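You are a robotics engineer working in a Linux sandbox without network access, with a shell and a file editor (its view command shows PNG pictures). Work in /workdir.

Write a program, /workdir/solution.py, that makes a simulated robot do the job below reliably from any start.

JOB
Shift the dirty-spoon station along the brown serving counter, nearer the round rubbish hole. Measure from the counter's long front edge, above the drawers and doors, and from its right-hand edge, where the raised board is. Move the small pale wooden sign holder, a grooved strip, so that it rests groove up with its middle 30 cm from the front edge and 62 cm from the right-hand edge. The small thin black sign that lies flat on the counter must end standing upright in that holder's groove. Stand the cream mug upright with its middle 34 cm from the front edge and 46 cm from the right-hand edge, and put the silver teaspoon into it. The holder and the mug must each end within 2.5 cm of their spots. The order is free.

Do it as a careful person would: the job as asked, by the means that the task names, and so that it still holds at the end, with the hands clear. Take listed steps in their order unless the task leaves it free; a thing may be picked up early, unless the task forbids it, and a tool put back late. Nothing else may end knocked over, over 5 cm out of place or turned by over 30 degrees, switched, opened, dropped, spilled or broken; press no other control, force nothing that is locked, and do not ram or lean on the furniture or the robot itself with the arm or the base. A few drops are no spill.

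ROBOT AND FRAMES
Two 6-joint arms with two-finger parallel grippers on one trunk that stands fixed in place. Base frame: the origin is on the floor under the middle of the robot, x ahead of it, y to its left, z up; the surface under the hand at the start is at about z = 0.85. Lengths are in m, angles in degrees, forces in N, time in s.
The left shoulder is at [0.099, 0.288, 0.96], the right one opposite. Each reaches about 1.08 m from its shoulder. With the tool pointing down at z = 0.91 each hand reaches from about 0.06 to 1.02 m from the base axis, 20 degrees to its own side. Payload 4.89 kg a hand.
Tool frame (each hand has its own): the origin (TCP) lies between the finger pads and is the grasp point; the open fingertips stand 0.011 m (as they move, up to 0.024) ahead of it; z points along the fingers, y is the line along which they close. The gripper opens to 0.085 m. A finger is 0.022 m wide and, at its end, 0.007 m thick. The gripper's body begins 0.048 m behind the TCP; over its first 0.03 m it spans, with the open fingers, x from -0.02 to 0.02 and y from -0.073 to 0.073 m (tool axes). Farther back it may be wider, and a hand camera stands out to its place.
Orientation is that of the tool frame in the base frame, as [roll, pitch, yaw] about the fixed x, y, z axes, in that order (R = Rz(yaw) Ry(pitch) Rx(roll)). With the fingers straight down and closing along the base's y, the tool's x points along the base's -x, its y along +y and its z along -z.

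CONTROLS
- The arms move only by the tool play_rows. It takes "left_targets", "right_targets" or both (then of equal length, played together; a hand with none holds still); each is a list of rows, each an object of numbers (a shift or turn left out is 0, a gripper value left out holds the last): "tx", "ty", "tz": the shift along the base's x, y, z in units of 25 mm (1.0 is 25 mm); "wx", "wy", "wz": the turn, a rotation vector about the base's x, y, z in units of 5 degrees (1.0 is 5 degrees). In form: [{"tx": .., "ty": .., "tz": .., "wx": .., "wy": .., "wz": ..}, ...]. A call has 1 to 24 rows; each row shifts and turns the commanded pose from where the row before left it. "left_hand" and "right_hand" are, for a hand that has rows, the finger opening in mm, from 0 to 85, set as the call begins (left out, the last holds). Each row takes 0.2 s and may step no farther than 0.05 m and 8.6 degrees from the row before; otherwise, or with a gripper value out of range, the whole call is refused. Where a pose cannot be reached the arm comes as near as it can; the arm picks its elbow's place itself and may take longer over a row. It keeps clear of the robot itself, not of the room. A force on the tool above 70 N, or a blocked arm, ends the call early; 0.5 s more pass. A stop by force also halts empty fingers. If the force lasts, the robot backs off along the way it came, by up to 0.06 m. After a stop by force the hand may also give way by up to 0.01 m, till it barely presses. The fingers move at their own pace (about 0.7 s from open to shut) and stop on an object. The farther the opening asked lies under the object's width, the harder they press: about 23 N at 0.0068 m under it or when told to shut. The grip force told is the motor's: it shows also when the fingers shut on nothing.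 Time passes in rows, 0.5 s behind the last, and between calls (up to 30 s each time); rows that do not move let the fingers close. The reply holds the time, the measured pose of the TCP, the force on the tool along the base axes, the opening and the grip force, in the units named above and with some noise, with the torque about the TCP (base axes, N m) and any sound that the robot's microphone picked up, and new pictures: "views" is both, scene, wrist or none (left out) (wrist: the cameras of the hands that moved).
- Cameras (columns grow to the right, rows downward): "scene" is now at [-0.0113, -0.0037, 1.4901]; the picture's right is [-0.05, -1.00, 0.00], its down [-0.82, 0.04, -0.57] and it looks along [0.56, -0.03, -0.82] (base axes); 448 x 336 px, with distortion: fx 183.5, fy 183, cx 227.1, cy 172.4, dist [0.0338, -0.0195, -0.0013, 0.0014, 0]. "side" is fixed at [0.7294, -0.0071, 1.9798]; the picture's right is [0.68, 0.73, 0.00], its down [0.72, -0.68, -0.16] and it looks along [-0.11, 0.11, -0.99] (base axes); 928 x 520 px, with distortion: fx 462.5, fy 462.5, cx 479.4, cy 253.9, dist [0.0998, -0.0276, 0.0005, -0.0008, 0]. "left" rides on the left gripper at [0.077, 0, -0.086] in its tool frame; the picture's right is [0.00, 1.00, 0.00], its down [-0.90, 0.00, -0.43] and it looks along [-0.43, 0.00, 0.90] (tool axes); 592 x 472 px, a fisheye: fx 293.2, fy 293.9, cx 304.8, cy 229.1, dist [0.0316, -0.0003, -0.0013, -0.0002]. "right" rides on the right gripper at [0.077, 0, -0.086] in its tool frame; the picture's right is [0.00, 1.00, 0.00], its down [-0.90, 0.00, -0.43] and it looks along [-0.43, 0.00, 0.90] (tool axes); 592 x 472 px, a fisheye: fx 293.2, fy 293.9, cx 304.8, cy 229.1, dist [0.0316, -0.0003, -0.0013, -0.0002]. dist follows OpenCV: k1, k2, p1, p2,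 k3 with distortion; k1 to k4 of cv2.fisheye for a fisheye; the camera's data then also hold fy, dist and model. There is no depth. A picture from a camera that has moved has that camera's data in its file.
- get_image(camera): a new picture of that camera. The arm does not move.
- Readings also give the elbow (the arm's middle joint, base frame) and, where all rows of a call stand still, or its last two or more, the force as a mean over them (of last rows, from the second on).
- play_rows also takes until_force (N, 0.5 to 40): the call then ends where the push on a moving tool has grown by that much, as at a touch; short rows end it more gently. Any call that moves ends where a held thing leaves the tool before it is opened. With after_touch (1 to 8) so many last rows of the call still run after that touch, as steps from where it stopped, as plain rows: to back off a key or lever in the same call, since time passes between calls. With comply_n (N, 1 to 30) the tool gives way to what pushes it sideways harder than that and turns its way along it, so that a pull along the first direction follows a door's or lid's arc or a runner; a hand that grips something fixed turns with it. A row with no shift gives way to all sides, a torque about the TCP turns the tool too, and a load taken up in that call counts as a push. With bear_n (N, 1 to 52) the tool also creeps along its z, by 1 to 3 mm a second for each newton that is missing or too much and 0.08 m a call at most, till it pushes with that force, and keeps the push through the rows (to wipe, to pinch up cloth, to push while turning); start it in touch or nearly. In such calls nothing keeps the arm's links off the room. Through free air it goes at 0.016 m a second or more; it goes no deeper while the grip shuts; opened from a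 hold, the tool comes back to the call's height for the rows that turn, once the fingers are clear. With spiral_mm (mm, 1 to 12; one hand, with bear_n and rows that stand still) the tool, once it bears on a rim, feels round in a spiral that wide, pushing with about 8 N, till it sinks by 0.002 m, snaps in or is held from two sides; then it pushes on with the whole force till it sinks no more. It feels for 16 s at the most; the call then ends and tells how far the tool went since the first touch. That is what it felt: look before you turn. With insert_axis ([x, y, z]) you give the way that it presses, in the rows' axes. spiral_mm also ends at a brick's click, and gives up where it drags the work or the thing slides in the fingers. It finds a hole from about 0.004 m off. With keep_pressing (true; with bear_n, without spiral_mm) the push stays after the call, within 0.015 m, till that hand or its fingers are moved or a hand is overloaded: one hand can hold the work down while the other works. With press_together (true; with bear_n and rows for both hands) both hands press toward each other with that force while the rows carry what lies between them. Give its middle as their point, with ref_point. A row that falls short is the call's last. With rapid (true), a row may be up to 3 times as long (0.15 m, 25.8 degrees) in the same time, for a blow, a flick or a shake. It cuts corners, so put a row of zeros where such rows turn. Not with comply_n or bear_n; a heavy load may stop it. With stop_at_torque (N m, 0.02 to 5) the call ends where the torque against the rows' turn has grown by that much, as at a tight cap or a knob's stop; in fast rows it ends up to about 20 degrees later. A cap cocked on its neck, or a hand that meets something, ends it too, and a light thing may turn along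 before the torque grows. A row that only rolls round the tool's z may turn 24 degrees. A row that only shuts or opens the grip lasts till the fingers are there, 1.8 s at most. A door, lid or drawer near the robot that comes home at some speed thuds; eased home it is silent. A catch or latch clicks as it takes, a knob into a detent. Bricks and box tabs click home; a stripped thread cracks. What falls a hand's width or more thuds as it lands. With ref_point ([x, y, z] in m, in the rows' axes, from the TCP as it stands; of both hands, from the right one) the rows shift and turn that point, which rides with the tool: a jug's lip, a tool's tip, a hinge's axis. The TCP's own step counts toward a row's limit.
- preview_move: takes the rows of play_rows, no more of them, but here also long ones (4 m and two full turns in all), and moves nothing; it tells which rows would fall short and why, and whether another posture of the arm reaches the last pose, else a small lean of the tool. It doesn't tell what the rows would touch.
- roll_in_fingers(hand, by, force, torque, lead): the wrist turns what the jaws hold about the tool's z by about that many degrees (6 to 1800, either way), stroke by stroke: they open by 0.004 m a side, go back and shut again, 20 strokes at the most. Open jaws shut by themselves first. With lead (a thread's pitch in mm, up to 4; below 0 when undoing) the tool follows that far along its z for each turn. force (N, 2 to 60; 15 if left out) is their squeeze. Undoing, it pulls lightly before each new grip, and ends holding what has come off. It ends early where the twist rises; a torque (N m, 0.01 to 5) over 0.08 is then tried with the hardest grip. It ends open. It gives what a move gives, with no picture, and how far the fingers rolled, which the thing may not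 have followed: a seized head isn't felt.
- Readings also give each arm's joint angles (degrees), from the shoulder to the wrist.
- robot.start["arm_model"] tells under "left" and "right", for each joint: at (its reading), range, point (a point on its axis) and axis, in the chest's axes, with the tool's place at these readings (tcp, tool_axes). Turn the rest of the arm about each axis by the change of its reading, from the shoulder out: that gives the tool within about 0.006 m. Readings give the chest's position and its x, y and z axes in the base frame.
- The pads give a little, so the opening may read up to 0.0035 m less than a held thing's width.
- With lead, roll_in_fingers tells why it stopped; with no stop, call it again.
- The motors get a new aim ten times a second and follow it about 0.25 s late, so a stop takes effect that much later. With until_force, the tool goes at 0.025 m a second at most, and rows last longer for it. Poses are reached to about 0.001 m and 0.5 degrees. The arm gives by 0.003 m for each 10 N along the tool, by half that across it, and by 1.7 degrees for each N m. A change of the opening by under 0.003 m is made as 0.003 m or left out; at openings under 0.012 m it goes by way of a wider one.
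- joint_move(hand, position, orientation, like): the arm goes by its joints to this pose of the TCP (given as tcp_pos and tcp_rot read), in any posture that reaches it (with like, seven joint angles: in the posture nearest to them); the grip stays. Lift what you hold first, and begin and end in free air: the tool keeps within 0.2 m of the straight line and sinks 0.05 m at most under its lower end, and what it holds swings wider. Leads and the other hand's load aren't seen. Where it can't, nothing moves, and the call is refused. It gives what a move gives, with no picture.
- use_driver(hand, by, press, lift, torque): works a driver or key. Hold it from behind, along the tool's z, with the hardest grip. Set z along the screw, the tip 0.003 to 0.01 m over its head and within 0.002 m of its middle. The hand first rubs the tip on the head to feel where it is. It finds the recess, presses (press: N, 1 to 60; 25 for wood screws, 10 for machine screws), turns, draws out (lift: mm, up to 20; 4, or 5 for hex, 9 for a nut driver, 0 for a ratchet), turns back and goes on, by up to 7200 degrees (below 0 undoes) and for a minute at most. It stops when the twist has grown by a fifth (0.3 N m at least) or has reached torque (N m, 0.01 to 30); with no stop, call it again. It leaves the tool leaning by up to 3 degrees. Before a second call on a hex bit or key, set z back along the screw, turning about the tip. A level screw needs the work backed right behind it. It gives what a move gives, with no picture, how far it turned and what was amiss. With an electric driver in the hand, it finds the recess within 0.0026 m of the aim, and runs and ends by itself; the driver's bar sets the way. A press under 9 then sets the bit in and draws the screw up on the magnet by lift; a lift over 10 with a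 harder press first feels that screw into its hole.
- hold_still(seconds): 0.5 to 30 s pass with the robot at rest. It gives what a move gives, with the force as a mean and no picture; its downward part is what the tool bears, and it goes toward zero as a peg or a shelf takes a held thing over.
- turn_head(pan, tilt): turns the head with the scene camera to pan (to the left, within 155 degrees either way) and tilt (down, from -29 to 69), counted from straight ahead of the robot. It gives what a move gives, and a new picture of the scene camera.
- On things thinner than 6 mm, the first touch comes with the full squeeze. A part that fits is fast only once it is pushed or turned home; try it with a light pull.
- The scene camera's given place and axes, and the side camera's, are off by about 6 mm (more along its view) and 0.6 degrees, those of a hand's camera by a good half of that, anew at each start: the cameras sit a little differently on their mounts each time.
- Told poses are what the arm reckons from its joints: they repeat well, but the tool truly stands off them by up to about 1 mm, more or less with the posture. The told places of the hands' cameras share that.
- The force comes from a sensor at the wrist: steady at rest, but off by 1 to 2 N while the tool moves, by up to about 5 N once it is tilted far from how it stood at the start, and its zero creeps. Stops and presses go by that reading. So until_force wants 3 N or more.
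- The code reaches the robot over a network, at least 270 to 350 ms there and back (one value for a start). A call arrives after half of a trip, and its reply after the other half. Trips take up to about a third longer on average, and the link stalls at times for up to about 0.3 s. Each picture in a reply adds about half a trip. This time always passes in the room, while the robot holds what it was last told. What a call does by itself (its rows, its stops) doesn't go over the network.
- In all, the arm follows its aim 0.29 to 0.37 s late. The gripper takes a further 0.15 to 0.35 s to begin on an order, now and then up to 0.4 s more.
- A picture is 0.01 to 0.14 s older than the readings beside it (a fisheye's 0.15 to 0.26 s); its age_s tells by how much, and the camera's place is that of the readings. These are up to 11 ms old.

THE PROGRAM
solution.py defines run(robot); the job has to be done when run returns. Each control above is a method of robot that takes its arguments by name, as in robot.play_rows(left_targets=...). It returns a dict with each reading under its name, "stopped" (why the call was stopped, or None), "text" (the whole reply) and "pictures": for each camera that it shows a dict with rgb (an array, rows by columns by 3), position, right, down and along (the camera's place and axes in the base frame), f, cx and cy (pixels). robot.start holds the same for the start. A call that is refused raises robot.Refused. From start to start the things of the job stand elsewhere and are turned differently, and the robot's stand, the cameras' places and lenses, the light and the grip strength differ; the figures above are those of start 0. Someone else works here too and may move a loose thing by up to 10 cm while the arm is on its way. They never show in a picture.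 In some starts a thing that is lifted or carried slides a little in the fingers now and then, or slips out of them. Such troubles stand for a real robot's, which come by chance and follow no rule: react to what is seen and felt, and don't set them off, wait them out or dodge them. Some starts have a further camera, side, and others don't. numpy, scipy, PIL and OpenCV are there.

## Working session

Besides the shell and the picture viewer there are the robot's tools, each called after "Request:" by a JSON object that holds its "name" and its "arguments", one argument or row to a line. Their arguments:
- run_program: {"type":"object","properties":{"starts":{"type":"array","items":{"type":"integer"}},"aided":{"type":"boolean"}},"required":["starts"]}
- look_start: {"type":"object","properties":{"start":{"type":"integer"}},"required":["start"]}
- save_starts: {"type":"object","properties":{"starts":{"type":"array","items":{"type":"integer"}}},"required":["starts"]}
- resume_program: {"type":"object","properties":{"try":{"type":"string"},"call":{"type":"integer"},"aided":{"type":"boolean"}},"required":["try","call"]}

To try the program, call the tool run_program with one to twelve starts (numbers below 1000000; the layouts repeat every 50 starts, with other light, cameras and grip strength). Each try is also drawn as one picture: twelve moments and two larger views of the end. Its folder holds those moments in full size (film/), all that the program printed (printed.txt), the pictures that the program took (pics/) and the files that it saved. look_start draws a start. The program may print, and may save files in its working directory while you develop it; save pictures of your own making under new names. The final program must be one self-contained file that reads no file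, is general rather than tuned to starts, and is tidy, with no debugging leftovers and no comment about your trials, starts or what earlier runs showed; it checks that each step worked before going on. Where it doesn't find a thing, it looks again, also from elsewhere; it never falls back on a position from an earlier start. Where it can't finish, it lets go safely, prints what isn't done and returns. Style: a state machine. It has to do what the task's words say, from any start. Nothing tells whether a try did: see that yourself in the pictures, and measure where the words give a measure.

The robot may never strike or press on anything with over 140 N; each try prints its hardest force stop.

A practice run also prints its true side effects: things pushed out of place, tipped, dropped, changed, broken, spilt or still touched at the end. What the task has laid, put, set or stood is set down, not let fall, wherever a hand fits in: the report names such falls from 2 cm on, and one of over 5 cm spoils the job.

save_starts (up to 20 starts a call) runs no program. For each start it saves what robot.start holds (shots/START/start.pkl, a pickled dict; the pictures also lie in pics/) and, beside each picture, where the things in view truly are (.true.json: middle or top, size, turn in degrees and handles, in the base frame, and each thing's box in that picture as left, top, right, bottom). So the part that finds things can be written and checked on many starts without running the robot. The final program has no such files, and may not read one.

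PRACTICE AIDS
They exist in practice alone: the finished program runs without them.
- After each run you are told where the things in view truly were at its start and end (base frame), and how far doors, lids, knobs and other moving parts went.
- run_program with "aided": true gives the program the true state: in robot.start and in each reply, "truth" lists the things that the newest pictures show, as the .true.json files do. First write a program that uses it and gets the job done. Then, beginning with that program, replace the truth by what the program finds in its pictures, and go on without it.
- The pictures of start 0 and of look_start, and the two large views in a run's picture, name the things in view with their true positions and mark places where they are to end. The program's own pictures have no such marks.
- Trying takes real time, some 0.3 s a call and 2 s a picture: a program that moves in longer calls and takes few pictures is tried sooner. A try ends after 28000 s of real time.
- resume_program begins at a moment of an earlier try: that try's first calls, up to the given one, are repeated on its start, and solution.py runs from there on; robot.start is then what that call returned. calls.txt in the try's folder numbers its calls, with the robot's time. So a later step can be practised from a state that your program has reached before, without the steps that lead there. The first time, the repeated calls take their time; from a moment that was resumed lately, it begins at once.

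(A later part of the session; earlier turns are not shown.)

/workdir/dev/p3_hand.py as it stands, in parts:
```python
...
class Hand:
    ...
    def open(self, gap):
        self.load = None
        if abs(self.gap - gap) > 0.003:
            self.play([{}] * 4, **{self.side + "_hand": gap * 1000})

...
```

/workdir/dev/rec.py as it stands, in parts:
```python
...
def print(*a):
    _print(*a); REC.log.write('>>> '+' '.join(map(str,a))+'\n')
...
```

```bash
cd /workdir; cut -c1-260 runs/009_start2/log.txt | grep -v '^      pic' | head -150
```

```text
2 3.8 survey.use.travel.move l n13  pos[0.3291, 0.6901, 1.2002] F[-0.2, -0.2, 0.0] gap0.0852 q[-66, -17, 0, 96, 79, 90, -1] 
4 7.2 survey.use.measure_camera.travel.move r n9  pos[0.607, -0.0304, 1.0998] F[-0.3, -0.4, 1.3] gap0.0852 q[24, 23, 0, 68, 91, 90, 0] 
5 survey.use.measure_camera get_image
7 11.4 survey.use.measure_camera.travel.move r n11  pos[0.6084, -0.0719, 1.012] F[0.1, 0.1, 1.3] gap0.0852 q[21, 22, 0, 83, 105, 90, 66] 
8 survey.use.measure_camera get_image
10 15.8 survey.use.measure_camera.travel.move r n12  pos[0.5525, -0.0542, 1.0137] F[1.8, 1.4, 1.8] gap0.0852 q[24, 8, 0, 110, 144, 90, 0] 
11 survey.use.measure_camera get_image
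13 20.3 survey.use.measure_camera.travel.move r n12  pos[0.5766, -0.0006, 1.0116] F[-0.4, -0.1, 1.1] gap0.0852 q[28, 24, 0, 80, 104, 90, -67] 
14 survey.use.measure_camera get_image
16 24.2 survey.look_at.travel.move r n9  pos[0.4741, -0.0067, 1.0908] F[0.4, -0.4, 0.2] gap0.0852 q[32, 11, 0, 86, 97, 90, -13] 
17 survey.look_at get_image
19 28.2 survey.look_at.travel.move r n10  pos[0.6858, -0.218, 1.0907] F[-0.1, -0.1, 1.1] gap0.0852 q[6, 21, 0, 72, 94, 90, -39] 
20 survey.look_at get_image
22 32.4 survey.look_at.travel.move r n10  pos[0.8791, -0.4499, 1.0907] F[-0.3, 0.6, 0.4] gap0.0852 q[-12, 51, 0, 23, 74, 90, -56] 
23 survey.look_at get_image
25 38.6 check_mug.locate.look_at.travel.move r n21  pos[0.6097, 0.2215, 1.032] F[0.1, 0.1, 1.0] gap0.0852 q[40, 55, 0, 26, 80, 90, 0] 
26 check_mug.locate.look_at get_image
27 42.1 move_mug.carry.approach.open r n4 {'right_hand': 36.0} pos[0.6097, 0.2213, 1.0321] F[-0.2, -0.2, 0.8] gap0.0364 q[40, 54, 0, 26, 80, 90, 0] 
29 45.1 move_mug.carry.approach.travel.move r n8  pos[0.5959, 0.2526, 0.9788] F[0.4, 0.4, 1.5] gap0.0364 q[45, 51, 0, 42, 101, 99, 48] 
30 move_mug.carry.approach.confirm get_image
31 49.1 move_mug.carry.approach.feel r n12 {'until_force': 4.0} pos[0.5962, 0.2526, 0.9325] F[0.3, 0.2, 1.7] gap0.0364 q[45, 52, 0, 47, 107, 99, 49] 
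32 move_mug.carry.confirm get_image
33 52.8 move_mug.carry.take r n6 {'right_hand': 0} pos[0.5953, 0.2523, 0.9354] F[-0.9, 1.5, 6.8] gap0.0072 q[45, 52, 0, 46, 106, 99, 49] 
34 54.7 move_mug.carry.shift.move r n5  pos[0.5963, 0.2524, 0.9602] F[0.8, 1.1, -1.8] gap0.0072 q[45, 52, 0, 44, 104, 99, 49] 
36 61.0 move_mug.carry.carry_low.move r n24  pos[0.8651, -0.09, 0.9608] F[0.0, 0.3, -1.5] gap0.0072 q[14, 50, 0, 49, 111, 92, 8] 
37 62.9 move_mug.carry.carry_low.move r n4  pos[0.9349, -0.1211, 0.9611] F[-0.2, 0.7, -2.1] gap0.0068 q[11, 62, 0, 26, 100, 90, 2] 
38 66.8 move_mug.carry.feel r n20 {'until_force': 4.0} pos[0.9351, -0.1211, 0.9372] F[0.4, 0.9, -0.5] gap0.0068 q[11, 62, 0, 29, 103, 91, 2] stopped in row 15 (right hand): the force on the tool changed by as much as was asked; the commanded pose now lies on t
39 69.2 move_mug.carry.open r n4 {'right_hand': 36.0} pos[0.9352, -0.1211, 0.9372] F[0.8, 1.0, 1.3] gap0.036 q[11, 62, 0, 29, 103, 91, 2] 
40 71.1 move_mug.carry.shift.move r n4  pos[0.9349, -0.1209, 0.9864] F[0.7, 0.3, 1.0] gap0.036 q[11, 63, 0, 20, 95, 91, 2] 
>>> check_mug: the right hand has no way to its next pose
41 72.8 recover.shift.move r n3  pos[0.9268, -0.1229, 1.0257] F[0.1, -0.2, 1.2] gap0.036 q[11, 62, 0, 16, 90, 91, 2] 
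42 74.0 recover.move r n1  pos[0.9267, -0.1229, 1.0261] F[0.0, 0.3, 1.2] gap0.036 q[11, 62, 0, 16, 90, 91, 2] 
44 77.1 check_mug.locate.look_at.travel.move r n7  pos[0.8497, -0.2608, 1.1206] F[0.0, -0.1, 0.9] gap0.036 q[2, 50, 0, 21, 71, 90, -1] 
45 check_mug.locate.look_at get_image
47 80.6 check_mug.locate.look_at.travel.move r n6  pos[0.9331, -0.1727, 1.0354] F[-0.3, 0.6, 1.8] gap0.036 q[7, 59, 0, 21, 92, 90, 0] 
48 check_mug.locate.look_at get_image
50 84.3 move_mug.carry.approach.travel.move r n4  pos[0.9357, -0.1298, 0.9793] F[0.7, 1.3, 0.6] gap0.036 q[9, 62, 0, 23, 97, 87, -14] 
51 move_mug.carry.approach.confirm get_image
52 89.1 move_mug.carry.approach.feel r n12 {'until_force': 4.0} pos[0.9356, -0.13, 0.933] F[-0.5, 0.4, 1.0] gap0.036 q[9, 61, 0, 31, 104, 87, -13] 
53 move_mug.carry.confirm get_image
54 92.5 move_mug.carry.take r n6 {'right_hand': 0} pos[0.936, -0.1302, 0.9344] F[0.1, -0.7, 3.7] gap0.0064 q[9, 61, 0, 31, 104, 88, -13] 
55 94.5 move_mug.carry.shift.move r n5  pos[0.9354, -0.13, 0.9605] F[0.2, 0.6, -2.0] gap0.0064 q[9, 61, 0, 28, 101, 87, -13] 
57 96.7 move_mug.carry.carry_low.move r n4  pos[0.935, -0.1208, 0.9616] F[0.3, 0.2, -2.5] gap0.0064 q[11, 62, 0, 26, 100, 91, 2] 
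58 100.9 move_mug.carry.feel r n21 {'until_force': 4.0} pos[0.9352, -0.1206, 0.9358] F[0.1, -0.1, -0.9] gap0.0064 q[11, 62, 0, 29, 103, 91, 2] stopped in row 16 (right hand): the force on the tool changed by as much as was asked; the commanded pose now lies on
59 103.5 move_mug.carry.open r n4 {'right_hand': 36.0} pos[0.9352, -0.1206, 0.9358] F[0.3, -0.3, 0.8] gap0.036 q[11, 62, 0, 29, 103, 91, 2] 
60 105.2 move_mug.carry.shift.move r n4  pos[0.9341, -0.121, 0.9849] F[0.2, 0.5, 1.1] gap0.036 q[11, 62, 0, 21, 96, 91, 2] 
62 107.6 check_mug.locate.look_at.travel.move r n4  pos[0.9226, -0.1676, 1.0364] F[-0.2, 0.7, 2.0] gap0.036 q[8, 56, 0, 25, 93, 90, 0] 
63 check_mug.locate.look_at get_image
65 110.2 check_spoon.look_at.travel.move r n3  pos[0.9362, -0.1761, 1.0383] F[-0.6, 1.1, 1.3] gap0.036 q[7, 60, 0, 19, 90, 90, -1] 
66 check_spoon.look_at get_image
68 113.5 check_spoon.look_at.travel.move r n6  pos[0.9307, -0.1608, 1.0399] F[-0.7, 1.3, 0.9] gap0.036 q[6, 60, 0, 16, 88, 84, -30] 
69 check_spoon.look_at get_image
71 117.2 take_spoon.locate.look_at.travel.move r n8  pos[0.6971, -0.1424, 1.0314] F[-0.6, -0.1, 0.8] gap0.036 q[12, 27, 0, 72, 100, 90, 0] 
72 take_spoon.locate.look_at get_image
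73 119.9 take_spoon.approach.open r n4 {'right_hand': 30.0} pos[0.6975, -0.1424, 1.0312] F[-0.5, -0.3, 0.9] gap0.03 q[12, 27, 0, 72, 99, 90, 0] 
75 123.3 take_spoon.approach.travel.move r n10  pos[0.6785, -0.1182, 0.8955] F[-1.1, -0.3, 1.3] gap0.03 q[15, 32, 0, 85, 117, 90, -44] 
76 take_spoon.approach.confirm get_image
77 125.8 take_spoon.approach.feel r n5 {'until_force': 4.0} pos[0.6782, -0.1184, 0.878] F[-0.5, -0.7, 0.3] gap0.03 q[15, 33, 0, 86, 120, 90, -44] 
78 127.6 take_spoon.feel r n6 {'until_force': 4.0} pos[0.6782, -0.1185, 0.8735] F[-0.3, 0.4, 1.3] gap0.03 q[15, 34, 0, 87, 121, 90, -44] stopped in row 4 (right hand): the force on the tool changed by as much as was asked; the commanded pose now lies on the ro
79 128.8 take_spoon.shift.move r n1  pos[0.6782, -0.1185, 0.8735] F[-0.4, 0.8, 0.9] gap0.03 q[15, 34, 0, 87, 121, 90, -44] 
80 take_spoon.confirm get_image
81 132.3 take_spoon.take r n6 {'right_hand': 0} pos[0.6781, -0.1183, 0.8745] F[-0.6, 0.6, 0.4] gap0.0092 q[15, 34, 0, 87, 121, 90, -44] 
82 133.9 take_spoon.shift.move r n3  pos[0.6783, -0.1183, 0.9019] F[-1.1, 0.1, -0.1] gap0.0092 q[15, 32, 0, 85, 117, 90, -44] 
84 137.6 put_spoon.carry_low.move r n12  pos[0.796, -0.1885, 0.9017] F[-0.8, -0.5, 0.6] gap0.0092 q[7, 43, 0, 66, 109, 90, -1] 
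85 139.4 put_spoon.move r n4  pos[0.796, -0.1892, 0.9845] F[-0.7, -0.1, 1.0] gap0.0092 q[7, 40, 0, 59, 98, 90, -1] 
86 142.1 put_spoon.move r n8  pos[0.9673, -0.1656, 1.0394] F[0.8, 0.9, 1.8] gap0.0092 q[8, 50, 0, 49, 134, 90, 0] 
87 put_spoon get_image
88 144.6 put_spoon.move r n5  pos[0.9529, -0.1678, 1.0598] F[3.2, 1.9, 1.4] gap0.0092 q[8, 46, 0, 71, 182, 90, 0] 
89 149.7 put_spoon.feel r n20 {'until_force': 3.5} pos[0.9521, -0.1677, 0.9635] F[3.0, 2.4, 1.6] gap0.0092 q[8, 54, 0, 73, 192, 90, 0] 
90 put_spoon.confirm get_image
91 152.5 put_spoon.open r n4 {'right_hand': 26.0} pos[0.9521, -0.1677, 0.9638] F[3.2, 2.4, 1.8] gap0.0256 q[8, 54, 0, 73, 192, 90, 0] 
92 154.5 put_spoon.shift.move r n5  pos[0.9184, -0.172, 1.0137] F[3.5, 2.6, 1.9] gap0.0256 q[8, 46, 0, 80, 191, 90, 0] 
94 157.7 check_mug.locate.look_at.travel.move r n9  pos[0.9255, -0.1744, 1.0347] F[0.6, 0.7, 1.0] gap0.0256 q[7, 56, 0, 26, 95, 90, 0] 
95 check_mug.locate.look_at get_image
97 160.3 check_spoon.look_at.travel.move r n3  pos[0.9366, -0.1753, 1.0394] F[-0.2, 0.9, 0.8] gap0.0256 q[7, 60, 0, 18, 90, 90, 0] 
98 check_spoon.look_at get_image
100 165.7 check_holder.locate.look_at.travel.move r n17  pos[0.5386, 0.2491, 1.0316] F[-0.4, -0.4, 0.2] gap0.0256 q[45, 49, 0, 36, 85, 90, -1] 
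101 check_holder.locate.look_at get_image
102 168.6 move_holder.carry.approach.open r n4 {'right_hand': 48.0} pos[0.5389, 0.2489, 1.0317] F[-0.4, -0.1, 0.5] gap0.0476 q[45, 49, 0, 36, 85, 90, -1] 
104 172.2 move_holder.carry.approach.travel.move r n11  pos[0.5123, 0.2209, 0.912] F[-0.1, -0.4, 0.5] gap0.0476 q[45, 44, 0, 62, 106, 90, -53] 
105 move_holder.carry.approach.confirm get_image
106 175.7 move_holder.carry.approach.feel r n9 {'until_force': 4.0} pos[0.5125, 0.2212, 0.8771] F[-0.3, 0.2, 1.6] gap0.0476 q[45, 46, 0, 64, 111, 90, -53] 
107 move_holder.carry.confirm get_image
108 179.0 move_holder.carry.take r n6 {'right_hand': 0} pos[0.5125, 0.2211, 0.8774] F[0.2, -0.2, 2.1] gap0.0241 q[45, 46, 0, 64, 110, 90, -53] 
109 181.1 move_holder.carry.shift.move r n5  pos[0.512, 0.2208, 0.9054] F[-0.9, 0.9, 0.4] gap0.0241 q[45, 45, 0, 63, 107, 90, -53] 
111 186.9 move_holder.carry.carry_low.move r n22  pos[0.7989, -0.0774, 0.9048] F[0.0, -1.4, 0.4] gap0.0241 q[15, 49, 0, 54, 104, 90, -120] 
112 191.3 move_holder.carry.feel r n21 {'until_force': 4.0} pos[0.7997, -0.077, 0.8771] F[-0.9, -1.2, 0.9] gap0.0241 q[15, 51, 0, 56, 106, 90, -120] stopped in row 18 (right hand): the force on the tool changed by as much as was asked; the commanded pose now l
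113 193.7 move_holder.carry.open r n4 {'right_hand': 48.0} pos[0.7997, -0.077, 0.8771] F[-1.1, -1.0, 0.5] gap0.048 q[15, 51, 0, 56, 106, 90, -120] 
114 195.5 move_holder.carry.shift.move r n4  pos[0.7994, -0.0775, 0.9266] F[-0.6, 0.2, 0.0] gap0.048 q[15, 49, 0, 52, 100, 90, -120] 
116 200.7 check_holder.locate.look_at.travel.move r n19  pos[0.8367, -0.0667, 1.0314] F[-0.2, 0.2, 0.5] gap0.048 q[15, 58, 0, 19, 77, 90, 0] 
117 check_holder.locate.look_at get_image
119 204.1 check_sign.look_at.travel.move r n7  pos[0.7749, -0.1025, 1.0233] F[0.3, 1.7, 1.2] gap0.048 q[10, 29, 0, 79, 130, 76, -33] 
120 check_sign.look_at get_image
122 208.3 slide_sign.locate.look_at.travel.move r n11  pos[0.4492, 0.0458, 1.0309] F[-0.1, 0.2, 0.4] gap0.048 q[37, 15, 0, 89, 104, 90, 0] 
123 slide_sign.locate.look_at get_image
124 211.2 slide_sign.drag.open r n4 {'right_hand': 40.0} pos[0.449, 0.046, 1.031] F[-0.9, -0.1, 0.1] gap0.04 q[37, 15, 0, 89, 104, 90, 0] 
125 213.8 slide_sign.drag.move r n8  pos[0.4296, 0.0342, 0.8859] F[0.5, -0.7, 0.5] gap0.04 q[38, 21, 0, 105, 126, 90, -7] 
126 216.2 slide_sign.drag.feel r n10 {'until_force': 4.0} pos[0.4292, 0.034, 0.8753] F[-0.1, 0.0, 1.5] gap0.04 q[38, 22, 0, 106, 128, 90, -8] stopped in row 8 (right hand): the force on the tool changed by as much as was asked; the commanded pose now lies on t
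127 slide_sign.drag.confirm get_image
128 218.6 slide_sign.drag r n4 {'bear_n': 8} pos[0.4301, 0.0346, 0.8751] F[-1.0, -0.9, 7.6] gap0.04 q[38, 22, 0, 106, 128, 90, -7] 
129 224.4 slide_sign.drag.move r n24 {'bear_n': 8} pos[0.5474, -0.0926, 0.8746] F[-1.3, 2.3, 5.9] gap0.0404 q[20, 22, 0, 105, 127, 90, -24] 
130 227.8 slide_sign.drag.move r n12 {'bear_n': 8} pos[0.6057, -0.1562, 0.8748] F[-2.9, 1.4, 6.2] gap0.0404 q[13, 24, 0, 102, 126, 90, -32] 
131 229.6 slide_sign.drag.move r n4  pos[0.6134, -0.1498, 0.942] F[-0.8, -0.4, -0.1] gap0.04 q[14, 21, 0, 96, 116, 90, -32] 
132 slide_sign get_image
133 232.2 slide_sign.drag.move r n4  pos[0.5857, -0.1309, 0.8852] F[0.4, -0.1, 0.8] gap0.04 q[16, 22, 0, 103, 126, 90, -28] 
134 234.7 slide_sign.drag.feel r n9 {'until_force': 4.0} pos[0.5851, -0.1301, 0.8754] F[0.3, -0.1, 2.5] gap0.04 q[16, 24, 0, 103, 126, 90, -28] stopped in row 8 (right hand): the force on the tool changed by as much as was asked; the commanded pose now lies on
135 slide_sign.drag.confirm get_image
136 237.1 slide_sign.drag r n4 {'bear_n': 8} pos[0.5851, -0.1301, 0.8752] F[-1.5, -1.3, 8.0] gap0.04 q[16, 24, 0, 103, 126, 90, -28] 
137 240.5 slide_sign.drag.move r n12 {'bear_n': 8} pos[0.5562, -0.2072, 0.875] F[0.2, 2.2, 6.8] gap0.0404 q[9, 16, 0, 113, 130, 90, -36] 
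138 242.2 slide_sign.drag.move r n4  pos[0.5623, -0.2011, 0.9419] F[-0.1, -0.7, 1.3] gap0.04 q[9, 12, 0, 107, 120, 90, -36] 
139 slide_sign get_image
140 244.5 slide_sign.drag.move r n3  pos[0.5562, -0.2022, 0.8853] F[0.2, 0.1, 1.4] gap0.04 q[10, 16, 0, 112, 128, 90, -34] 
141 247.1 slide_sign.drag.feel r n9 {'until_force': 4.0} pos[0.556, -0.2022, 0.875] F[-1.4, -0.2, 2.9] gap0.04 q[9, 17, 0, 113, 130, 90, -35] stopped in row 8 (right hand): the force on the tool changed by as much as was asked; the commanded pose now lies on t
142 slide_sign.drag.confirm get_image
143 249.5 slide_sign.drag r n4 {'bear_n': 8} pos[0.5562, -0.2022, 0.8749] F[-1.9, -0.8, 7.8] gap0.04 q[9, 17, 0, 113, 130, 90, -35] 
144 251.4 slide_sign.drag.move r n4 {'bear_n': 8} pos[0.5522, -0.2122, 0.8749] F[2.5, 1.3, 7.3] gap0.0404 q[8, 16, 0, 114, 130, 90, -37] 
145 253.2 slide_sign.drag.move r n4  pos[0.5579, -0.2052, 0.9419] F[0.2, -0.7, 0.7] gap0.04 q[9, 11, 0, 108, 120, 90, -36] 
146 slide_sign get_image
148 258.1 take_sign.travel.move r n15  pos[0.5, -0.2649, 0.9148] F[2.6, 3.2, 1.2] gap0.04 q[-24, 8, 0, 154, 189, 40, 34] 
149 259.9 take_sign.move r n4  pos[0.501, -0.2651, 0.8607] F[1.8, 2.1, 2.3] gap0.04 q[-24, 26, 0, 155, 209, 40, 35] 
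150 take_sign.confirm get_image
151 263.2 take_sign.feel r n8 {'until_force': 6.0} pos[0.5228, -0.2418, 0.8605] F[2.1, 2.7, 1.4] gap0.04 q[-18, 27, 0, 150, 210, 43, 42] 
152 266.2 take_sign.feel r n10 {'until_force': 6.0} pos[0.5278, -0.2378, 0.8946] F[1.8, 2.1, 1.4] gap0.04 q[-17, 20, 0, 149, 203, 44, 44] 
153 269.0 take_sign.take r n6 {'right_hand': 0} pos[0.5276, -0.2379, 0.8951] F[2.4, 3.7, 3.6] gap0.0032 q[-17, 20, 0, 149, 204, 44, 44] 
154 271.4 take_sign.move r n7  pos[0.5628, -0.2018, 0.91] F[2.5, 3.1, 0.8] gap0.0029 q[-9, 21, 0, 142, 203, 48, 52] 
155 274.8 take_sign.move r n12  pos[0.6214, -0.1437, 0.9525] F[0.2, -0.3, 0.8] gap0.0029 q[14, 21, 0, 93, 114, 90, 59] 
157 277.3 stand_sign.sight_groove.carry_low.move r n10  pos[0.7077, -0.1188, 0.9542] F[-0.7, -0.3, 0.9] gap0.0 q[14, 33, 0, 75, 108, 90, 59] stopped in row 6 (right hand): the held thing left the tool; the commanded pose is now the measured one
>>> stand_sign: the sign has left the fingers
158 279.7 recover.open r n4 {'right_hand': 36.00000000000001} pos[0.7076, -0.119, 0.9539] F[-0.8, 0.2, 0.9] gap0.036 q[14, 33, 0, 76, 108, 90, 59] 
159 281.3 recover.shift.move r n3  pos[0.7077, -0.1188, 0.9942] F[0.3, -0.2, 1.2] gap0.036 q[14, 31, 0, 72, 103, 90, 59] 
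160 282.5 recover.move r n1  pos[0.7077, -0.1188, 1.0086] F[-0.5, -0.1, 0.8] gap0.036 q[14, 31, 0, 70, 101, 90, 59] 
162 286.0 check_holder.locate.look_at.travel.move r n10  pos[0.8384, -0.0667, 1.0313] F[-0.2, -0.4, 1.0] gap0.036 q[15, 59, 0, 16, 75, 90, 0] 
163 check_holder.locate.look_at get_image
165 289.3 check_sign.look_at.travel.move r n7  pos[0.7747, -0.1025, 1.023] F[0.5, 2.0, 1.1] gap0.036 q[10, 29, 0, 79, 130, 76, -33] 
166 check_sign.look_at get_image
168 293.1 slide_sign.locate.look_at.travel.move r n9  pos[0.8496, -0.2605, 1.1209] F[-0.8, -0.1, 1.0] gap0.036 q[2, 49, 0, 22, 71, 90, -1] 
169 slide_sign.locate.look_at get_image
171 296.7 slide_sign.locate.look_at.travel.move r n8  pos[0.7117, -0.0938, 1.0305] F[0.3, -1.0, 1.4] gap0.036 q[16, 32, 0, 64, 97, 90, 0] 
172 slide_sign.locate.look_at get_image
173 299.6 slide_sign.drag.open r n4 {'right_hand': 40.0} pos[0.7118, -0.0941, 1.0305] F[0.4, -0.8, 1.0] gap0.04 q[16, 32, 0, 64, 97, 90, 0] 
174 302.2 slide_sign.drag.move r n8  pos[0.6868, -0.0938, 0.8858] F[-0.3, -0.6, 1.1] gap0.04 q[17, 35, 0, 82, 117, 90, -25] 
175 304.9 slide_sign.drag.feel r n10 {'until_force': 4.0} pos[0.6867, -0.0943, 0.8752] F[-0.1, -0.3, 1.9] gap0.04 q[16, 36, 0, 82, 118, 90, -25] stopped in row 8 (right hand): the force on the tool changed by as much as was asked; the commanded pose now lies o
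176 slide_sign.drag.confirm get_image
177 307.2 slide_sign.drag r n4 {'bear_n': 8} pos[0.6867, -0.0944, 0.875] F[-1.2, -1.3, 9.4] gap0.04 q[16, 36, 0, 82, 118, 90, -25] 
178 313.0 slide_sign.drag.move r n24 {'bear_n': 8} pos[0.5635, -0.2149, 0.875] F[2.2, 1.9, 6.7] gap0.04 q[8, 17, 0, 113, 130, 90, -37] 
179 314.8 slide_sign.drag.move r n4  pos[0.5696, -0.2095, 0.9424] F[-0.6, -0.2, 0.5] gap0.04 q[8, 12, 0, 107, 120, 90, -37] 
180 slide_sign get_image
181 316.9 slide_sign.drag.move r n3  pos[0.5728, -0.2075, 0.885] F[0.2, -0.8, 1.0] gap0.04 q[8, 17, 0, 110, 128, 90, -36] 
182 319.3 slide_sign.drag.feel r n9 {'until_force': 4.0} pos[0.5713, -0.2078, 0.8754] F[-0.2, -1.0, 1.8] gap0.04 q[9, 18, 0, 111, 129, 90, -36] stopped in row 7 (right hand): the force on the tool changed by as much as was asked; the commanded pose now lies on
183 slide_sign.drag.confirm get_image
```

View /workdir/runs/009_start2/film.png

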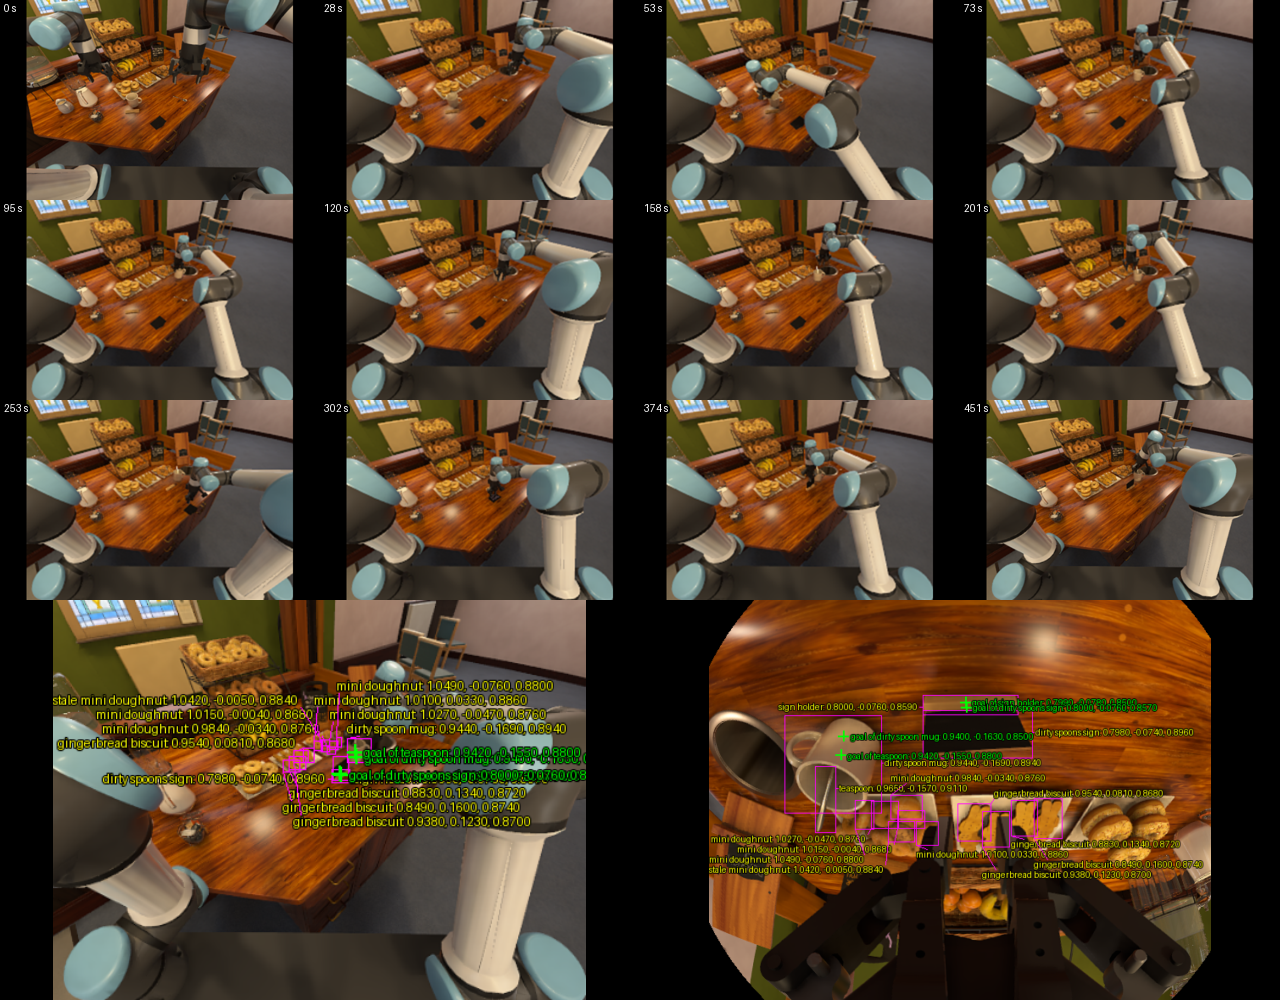

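```bash
cd /workdir; cut -c1-250 runs/009_start2/log.txt | sed -n '/^184 /,$p' | grep -v 'drag\|look_at' | head -70; grep -A1 '^26 \|^45 \|^48 \|^63 \|^132 \|^139 \|^146 \|^169 ' runs/009_start2/log.txt | grep pic
```

```text
187 slide_sign get_image
      pic 48 right holder[0.8, -0.077, 0.859] y-45.0 t0 sign[0.549, -0.23, 0.851] y-45.0 t90 mug[0.944, -0.169, 0.894] y8.0 t0 teaspoon[0.965, -0.157, 0.911] y-157.0 t60
      pic 49 right holder[0.8, -0.077, 0.859] y-45.0 t0 sign[0.549, -0.23, 0.851] y-45.0 t90 mug[0.944, -0.169, 0.894] y8.0 t0 teaspoon[0.965, -0.157, 0.911] y-157.0 t60
194 slide_sign get_image
      pic 50 right holder[0.8, -0.077, 0.859] y-45.0 t0 sign[0.547, -0.232, 0.851] y-45.0 t90 mug[0.944, -0.169, 0.894] y8.0 t0 teaspoon[0.965, -0.157, 0.911] y-157.0 t60
196 341.1 take_sign.travel.move r n15  pos[0.5053, -0.2727, 0.9159] F[2.8, 2.1, 1.4] gap0.04 q[-25, 8, 0, 153, 186, 40, 33] 
197 342.9 take_sign.move r n4  pos[0.5076, -0.2728, 0.8603] F[1.7, 3.1, 1.9] gap0.04 q[-25, 25, 0, 154, 205, 40, 33] 
198 take_sign.confirm get_image
      pic 51 right holder[0.8, -0.077, 0.859] y-45.0 t0 sign[0.547, -0.232, 0.851] y-45.0 t90 mug[0.944, -0.169, 0.894] y8.0 t0 teaspoon[0.965, -0.157, 0.911] y-157.0 t60
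199 346.1 take_sign.feel r n8 {'until_force': 6.0} pos[0.5289, -0.2505, 0.8612] F[2.3, 3.0, 1.5] gap0.04 q[-19, 28, 0, 150, 209, 43, 41] 
200 349.1 take_sign.feel r n10 {'until_force': 6.0} pos[0.533, -0.2452, 0.8944] F[1.9, 1.8, 1.2] gap0.04 q[-18, 19, 0, 149, 201, 43, 42] 
201 352.2 take_sign.take r n6 {'right_hand': 0} pos[0.5334, -0.245, 0.8961] F[3.2, 2.8, 5.2] gap0.0029 q[-18, 19, 0, 149, 201, 43, 42] 
202 354.7 take_sign.move r n7  pos[0.5691, -0.2101, 0.9095] F[1.3, 2.5, 1.5] gap0.0029 q[-10, 21, 0, 141, 201, 48, 51] 
203 358.2 take_sign.move r n12  pos[0.6274, -0.1513, 0.9529] F[-0.1, 0.1, 1.1] gap0.0029 q[13, 22, 0, 93, 114, 90, 58] 
205 361.2 stand_sign.sight_groove.carry_low.move r n8  pos[0.7769, -0.0987, 0.954] F[-0.4, -0.9, 1.5] gap0.0029 q[14, 43, 0, 58, 101, 90, 60] 
206 stand_sign.sight_groove get_image
      pic 52 right holder[0.8, -0.077, 0.859] y-45.0 t0 sign[0.777, -0.099, 0.905] y-45.0 t180 mug[0.944, -0.169, 0.894] y8.0 t0 teaspoon[0.965, -0.157, 0.911] y-157.0 t60
207 366.1 stand_sign.feel r n24 {'until_force': 4.0} pos[0.7725, -0.0943, 0.9377] F[0.2, -0.6, 1.8] gap0.0029 q[16, 42, 0, 63, 107, 94, 61] stopped in row 18 (right hand): the force on the tool changed by as much as was asked; the commanded pose now 
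208 367.8 stand_sign.shift.move r n3  pos[0.7724, -0.0942, 0.9638] F[0.2, -0.1, 0.9] gap0.0029 q[16, 41, 0, 60, 104, 94, 61] 
209 369.0 stand_sign.sight_groove.move r n1  pos[0.7772, -0.0997, 0.9544] F[-0.3, -0.8, 1.0] gap0.0029 q[14, 43, 0, 58, 101, 90, 59] 
210 stand_sign.sight_groove get_image
      pic 53 right holder[0.8, -0.077, 0.859] y-45.0 t0 sign[0.778, -0.101, 0.906] y-45.0 t179 mug[0.944, -0.169, 0.894] y8.0 t0 teaspoon[0.965, -0.157, 0.911] y-157.0 t60
211 371.4 stand_sign.move r n4  pos[0.7954, -0.0725, 0.9634] F[-1.2, -0.3, 1.0] gap0.0029 q[17, 46, 0, 52, 101, 94, 62] 
212 373.0 stand_sign.move r n3  pos[0.7953, -0.0724, 0.9591] F[0.0, 0.6, 1.0] gap0.0029 q[17, 46, 0, 52, 101, 95, 62] 
213 374.3 stand_sign.move r n1  pos[0.7954, -0.0714, 0.9583] F[-0.4, -0.9, 0.7] gap0.0029 q[17, 47, 0, 52, 100, 94, 62] 
214 378.7 stand_sign.feel r n18 {'until_force': 4.0} pos[0.7952, -0.0717, 0.9449] F[-0.4, 0.0, 1.7] gap0.0029 q[17, 47, 0, 54, 103, 94, 62] stopped in row 18 (right hand): the force on the tool changed by as much as was asked; the commanded pose now 
215 380.9 stand_sign.feel r n10 {'until_force': 4.0} pos[0.7969, -0.0736, 0.945] F[0.9, -1.1, 3.6] gap0.0029 q[16, 47, 0, 52, 101, 92, 61] stopped in row 7 (right hand): the force on the tool changed by as much as was asked; the commanded pose now li
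216 383.2 stand_sign.open r n4 {'right_hand': 24.0} pos[0.7969, -0.0736, 0.9432] F[-0.4, -0.6, 1.2] gap0.0241 q[16, 48, 0, 52, 100, 92, 61] 
217 385.1 stand_sign.shift.move r n5  pos[0.7966, -0.0736, 0.9883] F[-0.1, 0.2, 1.6] gap0.0241 q[16, 47, 0, 47, 94, 92, 61] 
      pic 54 right holder[0.8, -0.076, 0.859] y-45.0 t0 sign[0.798, -0.074, 0.896] y-45.0 t175 mug[0.944, -0.169, 0.894] y8.0 t0 teaspoon[0.965, -0.157, 0.911] y-157.0 t60
      pic 55 right holder[0.8, -0.076, 0.859] y-45.0 t0 sign[0.798, -0.074, 0.896] y-45.0 t175 mug[0.944, -0.169, 0.894] y8.0 t0 teaspoon[0.965, -0.157, 0.911] y-157.0 t60
      pic 56 right holder[0.8, -0.076, 0.859] y-45.0 t0 sign[0.798, -0.074, 0.896] y-45.0 t175 mug[0.944, -0.169, 0.894] y8.0 t0 teaspoon[0.965, -0.157, 0.911] y-157.0 t60
      pic 57 right holder[0.8, -0.076, 0.859] y-45.0 t0 sign[0.798, -0.074, 0.896] y-45.0 t175 mug[0.944, -0.169, 0.894] y8.0 t0 teaspoon[0.965, -0.157, 0.911] y-157.0 t60
      pic 58 right holder[0.8, -0.076, 0.859] y-45.0 t0 sign[0.798, -0.074, 0.896] y-45.0 t175 mug[0.944, -0.169, 0.894] y8.0 t0 teaspoon[0.965, -0.157, 0.911] y-157.0 t60
      pic 59 right holder[0.8, -0.076, 0.859] y-45.0 t0 sign[0.798, -0.074, 0.896] y-45.0 t175 mug[0.944, -0.169, 0.894] y8.0 t0 teaspoon[0.965, -0.157, 0.911] y-157.0 t60
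>>> slide_sign: the hand cannot get at the sign
236 407.8 recover.shift.move r n3  pos[0.8344, -0.0642, 1.0639] F[0.1, 0.1, 1.4] gap0.0241 q[16, 62, 0, 6, 69, 90, 0] 
>>> while backing off: the right hand did not arrive: it fell short
      pic 60 right holder[0.8, -0.076, 0.859] y-45.0 t0 sign[0.798, -0.074, 0.896] y-45.0 t175 mug[0.944, -0.169, 0.894] y8.0 t0 teaspoon[0.965, -0.157, 0.911] y-157.0 t60
      pic 61 right holder[0.8, -0.076, 0.859] y-45.0 t0 sign[0.798, -0.074, 0.896] y-45.0 t175 mug[0.944, -0.169, 0.894] y8.0 t0 teaspoon[0.965, -0.157, 0.911] y-157.0 t60
>>> slide_sign: the hand cannot get at the sign
243 416.6 recover.shift.move r n3  pos[0.8342, -0.0635, 1.0636] F[-0.2, -0.2, 1.2] gap0.0241 q[16, 64, 0, 1, 66, 90, 0] 
244 418.0 recover.move r n2  pos[0.8157, -0.0716, 1.0635] F[-0.2, 0.4, 0.9] gap0.0241 q[15, 53, 0, 24, 77, 90, 0] 
      pic 62 right holder[0.8, -0.076, 0.859] y-45.0 t0 sign[0.798, -0.074, 0.896] y-45.0 t175 mug[0.944, -0.169, 0.894] y8.0 t0 teaspoon[0.965, -0.157, 0.911] y-157.0 t60
      pic 63 right holder[0.8, -0.076, 0.859] y-45.0 t0 sign[0.798, -0.074, 0.896] y-45.0 t175 mug[0.944, -0.169, 0.894] y8.0 t0 teaspoon[0.965, -0.157, 0.911] y-157.0 t60
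>>> slide_sign: the hand cannot get at the sign
251 426.4 recover.shift.move r n3  pos[0.8348, -0.0642, 1.0637] F[-0.5, -0.5, 1.1] gap0.0241 q[16, 62, 0, 6, 68, 90, 0] 
252 427.8 recover.move r n2  pos[0.8163, -0.0723, 1.0632] F[-0.1, -0.1, 1.1] gap0.0241 q[15, 52, 0, 25, 78, 90, -1] 
      pic 64 right holder[0.8, -0.076, 0.859] y-45.0 t0 sign[0.798, -0.074, 0.896] y-45.0 t175 mug[0.944, -0.169, 0.894] y8.0 t0 teaspoon[0.965, -0.157, 0.911] y-157.0 t60
      pic 65 right holder[0.8, -0.076, 0.859] y-45.0 t0 sign[0.798, -0.074, 0.896] y-45.0 t175 mug[0.944, -0.169, 0.894] y8.0 t0 teaspoon[0.965, -0.157, 0.911] y-157.0 t60
>>> slide_sign: the hand cannot get at the sign
259 436.2 recover.shift.move r n3  pos[0.8338, -0.0634, 1.0634] F[0.1, 0.2, 1.8] gap0.0241 q[16, 64, 0, 1, 66, 90, 0] 
260 437.8 recover.move r n2  pos[0.8158, -0.0714, 1.0632] F[0.4, -0.4, 1.0] gap0.0241 q[16, 53, 0, 24, 77, 90, 0] 
      pic 66 right holder[0.8, -0.076, 0.859] y-45.0 t0 sign[0.798, -0.074, 0.896] y-45.0 t175 mug[0.944, -0.169, 0.894] y8.0 t0 teaspoon[0.965, -0.157, 0.911] y-157.0 t60
      pic 67 right holder[0.8, -0.076, 0.859] y-45.0 t0 sign[0.798, -0.074, 0.896] y-45.0 t175 mug[0.944, -0.169, 0.894] y8.0 t0 teaspoon[0.965, -0.157, 0.911] y-157.0 t60
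>>> slide_sign: the hand cannot get at the sign
267 446.2 recover.shift.move r n3  pos[0.8348, -0.0636, 1.0589] F[-0.4, -0.5, 0.7] gap0.0241 q[16, 64, 0, 2, 66, 90, -1] 
>>> while backing off: the right hand did not arrive: it fell short
      pic 68 right holder[0.8, -0.076, 0.859] y-45.0 t0 sign[0.798, -0.074, 0.896] y-45.0 t175 mug[0.944, -0.169, 0.894] y8.0 t0 teaspoon[0.965, -0.157, 0.911] y-157.0 t60
271 450.9 finish.move r n1  pos[0.7744, -0.1006, 1.052] F[0.8, 1.7, 0.7] gap0.0241 q[10, 28, 0, 76, 125, 76, -32] 
>>> Not done: the sign is not standing in the holder.
>>> counter [ 1.0251 -0.728   0.85  ] 45.0 1.12
      pic 11 right holder[0.512, 0.221, 0.859] y-82.0 t0 sign[0.418, 0.022, 0.851] y-45.0 t90 mug[0.592, 0.211, 0.894] y-3.0 t0 teaspoon[0.659, -0.151, 0.855] y-121.0 t0
      pic 14 right holder[0.512, 0.221, 0.859] y-82.0 t0 sign[0.418, 0.022, 0.851] y-45.0 t90 mug[0.951, -0.168, 0.894] y19.0 t0 teaspoon[0.659, -0.151, 0.855] y-121.0 t0
      pic 15 right holder[0.512, 0.221, 0.859] y-82.0 t0 sign[0.418, 0.022, 0.851] y-45.0 t90 mug[0.951, -0.168, 0.894] y19.0 t0 teaspoon[0.659, -0.151, 0.855] y-121.0 t0
      pic 18 right holder[0.512, 0.221, 0.859] y-82.0 t0 sign[0.418, 0.022, 0.851] y-45.0 t90 mug[0.944, -0.169, 0.894] y8.0 t0 teaspoon[0.659, -0.151, 0.855] y-121.0 t0
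      pic 35 right holder[0.8, -0.077, 0.859] y-45.0 t0 sign[0.573, -0.142, 0.851] y-46.0 t90 mug[0.944, -0.169, 0.894] y8.0 t0 teaspoon[0.965, -0.157, 0.911] y-157.0 t60
      pic 37 right holder[0.8, -0.077, 0.859] y-45.0 t0 sign[0.544, -0.214, 0.851] y-46.0 t90 mug[0.944, -0.169, 0.894] y8.0 t0 teaspoon[0.965, -0.157, 0.911] y-157.0 t60
      pic 39 right holder[0.8, -0.077, 0.859] y-45.0 t0 sign[0.541, -0.224, 0.851] y-45.0 t90 mug[0.944, -0.169, 0.894] y8.0 t0 teaspoon[0.965, -0.157, 0.911] y-157.0 t60
      pic 43 right holder[0.8, -0.077, 0.859] y-45.0 t0 sign[0.674, -0.105, 0.851] y-49.0 t90 mug[0.944, -0.169, 0.894] y8.0 t0 teaspoon[0.965, -0.157, 0.911] y-157.0 t60
```

```bash
cd /workdir; cat > dev/dump.py <<'E'
import sys,pickle,cv2,numpy as np
def load(run):
    P=pickle.load(open(f'/workdir/runs/{run}/pics.pkl','rb'))
    for p in P:
        if 'png' in p: p['rgb']=cv2.imdecode(p['png'],1)
    return P
if __name__=='__main__':
    run=sys.argv[1]; cols=int(sys.argv[2]); sc=float(sys.argv[3]); P=load(run)
    ims=[]
    for i in map(int,sys.argv[4:]):
        im=cv2.resize(P[i]['rgb'][...,::-1],(int(592*sc),int(472*sc)),interpolation=cv2.INTER_CUBIC if sc>1 else cv2.INTER_AREA).copy()
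        cv2.putText(im,f"{i} {P[i]['tag'][-32:]}",(4,14),0,0.45,(0,255,255),1); ims.append(im)
    while len(ims)%cols: ims.append(ims[0]*0)
    cv2.imwrite('/workdir/v/d.png',np.vstack([np.hstack(ims[i:i+cols]) for i in range(0,len(ims),cols)]))
E
python3 dev/dump.py 009_start2 3 0.9 33 39 40 52 53 57; python3 - <<'E'
import json,glob
for s in range(30):
    t=json.load(open(glob.glob(f'/workdir/shots/{s}/pics/*scene.true.json')[0]))
    t=t if isinstance(t,list) else t.get('things',t)
    for x in t:
        if x['name']=='dirty spoons sign': print(s,{k:v for k,v in x.items() if k not in('box','name')}) if s<3 else print(s,x['yaw'],x['tilt'],end=' | ')
E
```

```text
0 {'centre': [0.418, 0.093, 0.851], 'size': [0.098, 0.003, 0.078], 'yaw': -45.0, 'tilt': 90, 'foot_top_z': [0.85, 0.853]}
1 {'centre': [0.383, 0.057, 0.851], 'size': [0.098, 0.003, 0.078], 'yaw': -45.0, 'tilt': 90, 'foot_top_z': [0.85, 0.853]}
2 {'centre': [0.418, 0.022, 0.851], 'size': [0.098, 0.003, 0.078], 'yaw': -45.0, 'tilt': 90, 'foot_top_z': [0.85, 0.853]}
3 -45.0 90 | 4 -45.0 90 | 5 -45.0 90 | 6 -45.0 90 | 7 -45.0 90 | 8 -45.0 90 | 9 -45.0 90 | 10 -45.0 90 | 11 -45.0 90 | 12 -45.0 90 | 13 -45.0 90 | 14 -45.0 90 | 15 -45.0 90 | 16 -45.0 90 | 17 -45.0 90 | 18 -45.0 90 | 19 -45.0 90 | 20 -90.0 90 | 21 -45.0 90 | 22 -45.0 90 | 23 -45.0 90 | 24 -45.0 90 | 25 -45.0 90 | 26 -45.0 90 | 27 -45.0 90 | 28 -45.0 90 | 29 -45.0 90 | 
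```

View /workdir/v/d.png

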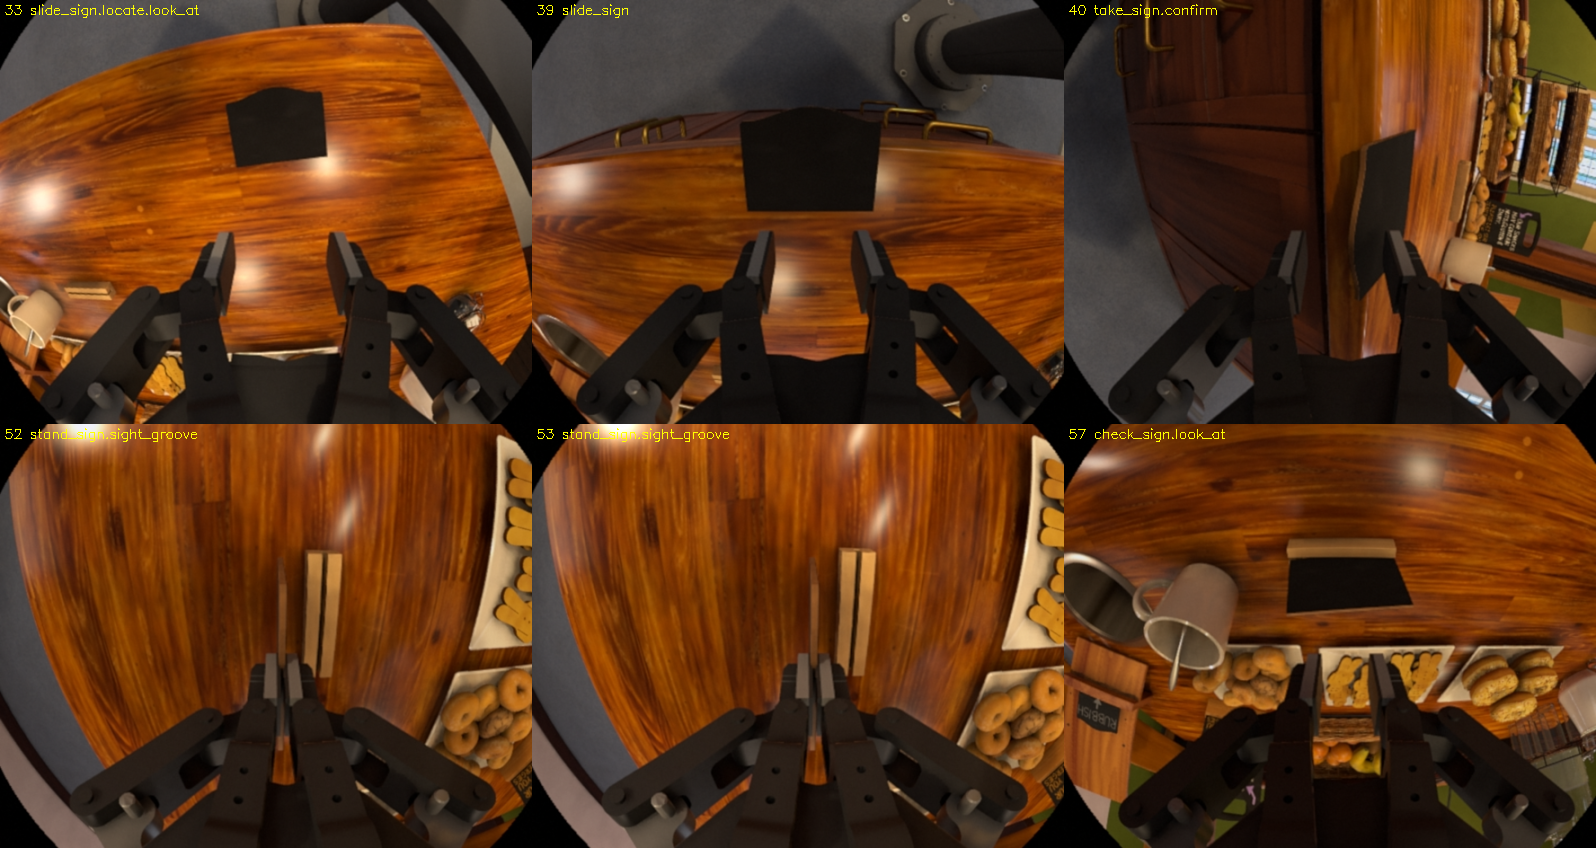

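```bash
cd /workdir; python3 dev/dump.py 009_start2 3 0.9 43 44 45 46 50 51; sed -n 1,12p runs/009_start2/printed.txt | cut -c1-300; grep -n -i "fall\|fell\|slip" runs/009_start2/printed.txt | head
```

```text
check_mug: the right hand has no way to its next pose
stand_sign: the sign has left the fingers
slide_sign: the hand cannot get at the sign
while backing off: the right hand did not arrive: it fell short
slide_sign: the hand cannot get at the sign
slide_sign: the hand cannot get at the sign
slide_sign: the hand cannot get at the sign
slide_sign: the hand cannot get at the sign
while backing off: the right hand did not arrive: it fell short
Not done: the sign is not standing in the holder.
counter [ 1.0251 -0.728   0.85  ] 45.0 1.12
4:while backing off: the right hand did not arrive: it fell short
9:while backing off: the right hand did not arrive: it fell short
```

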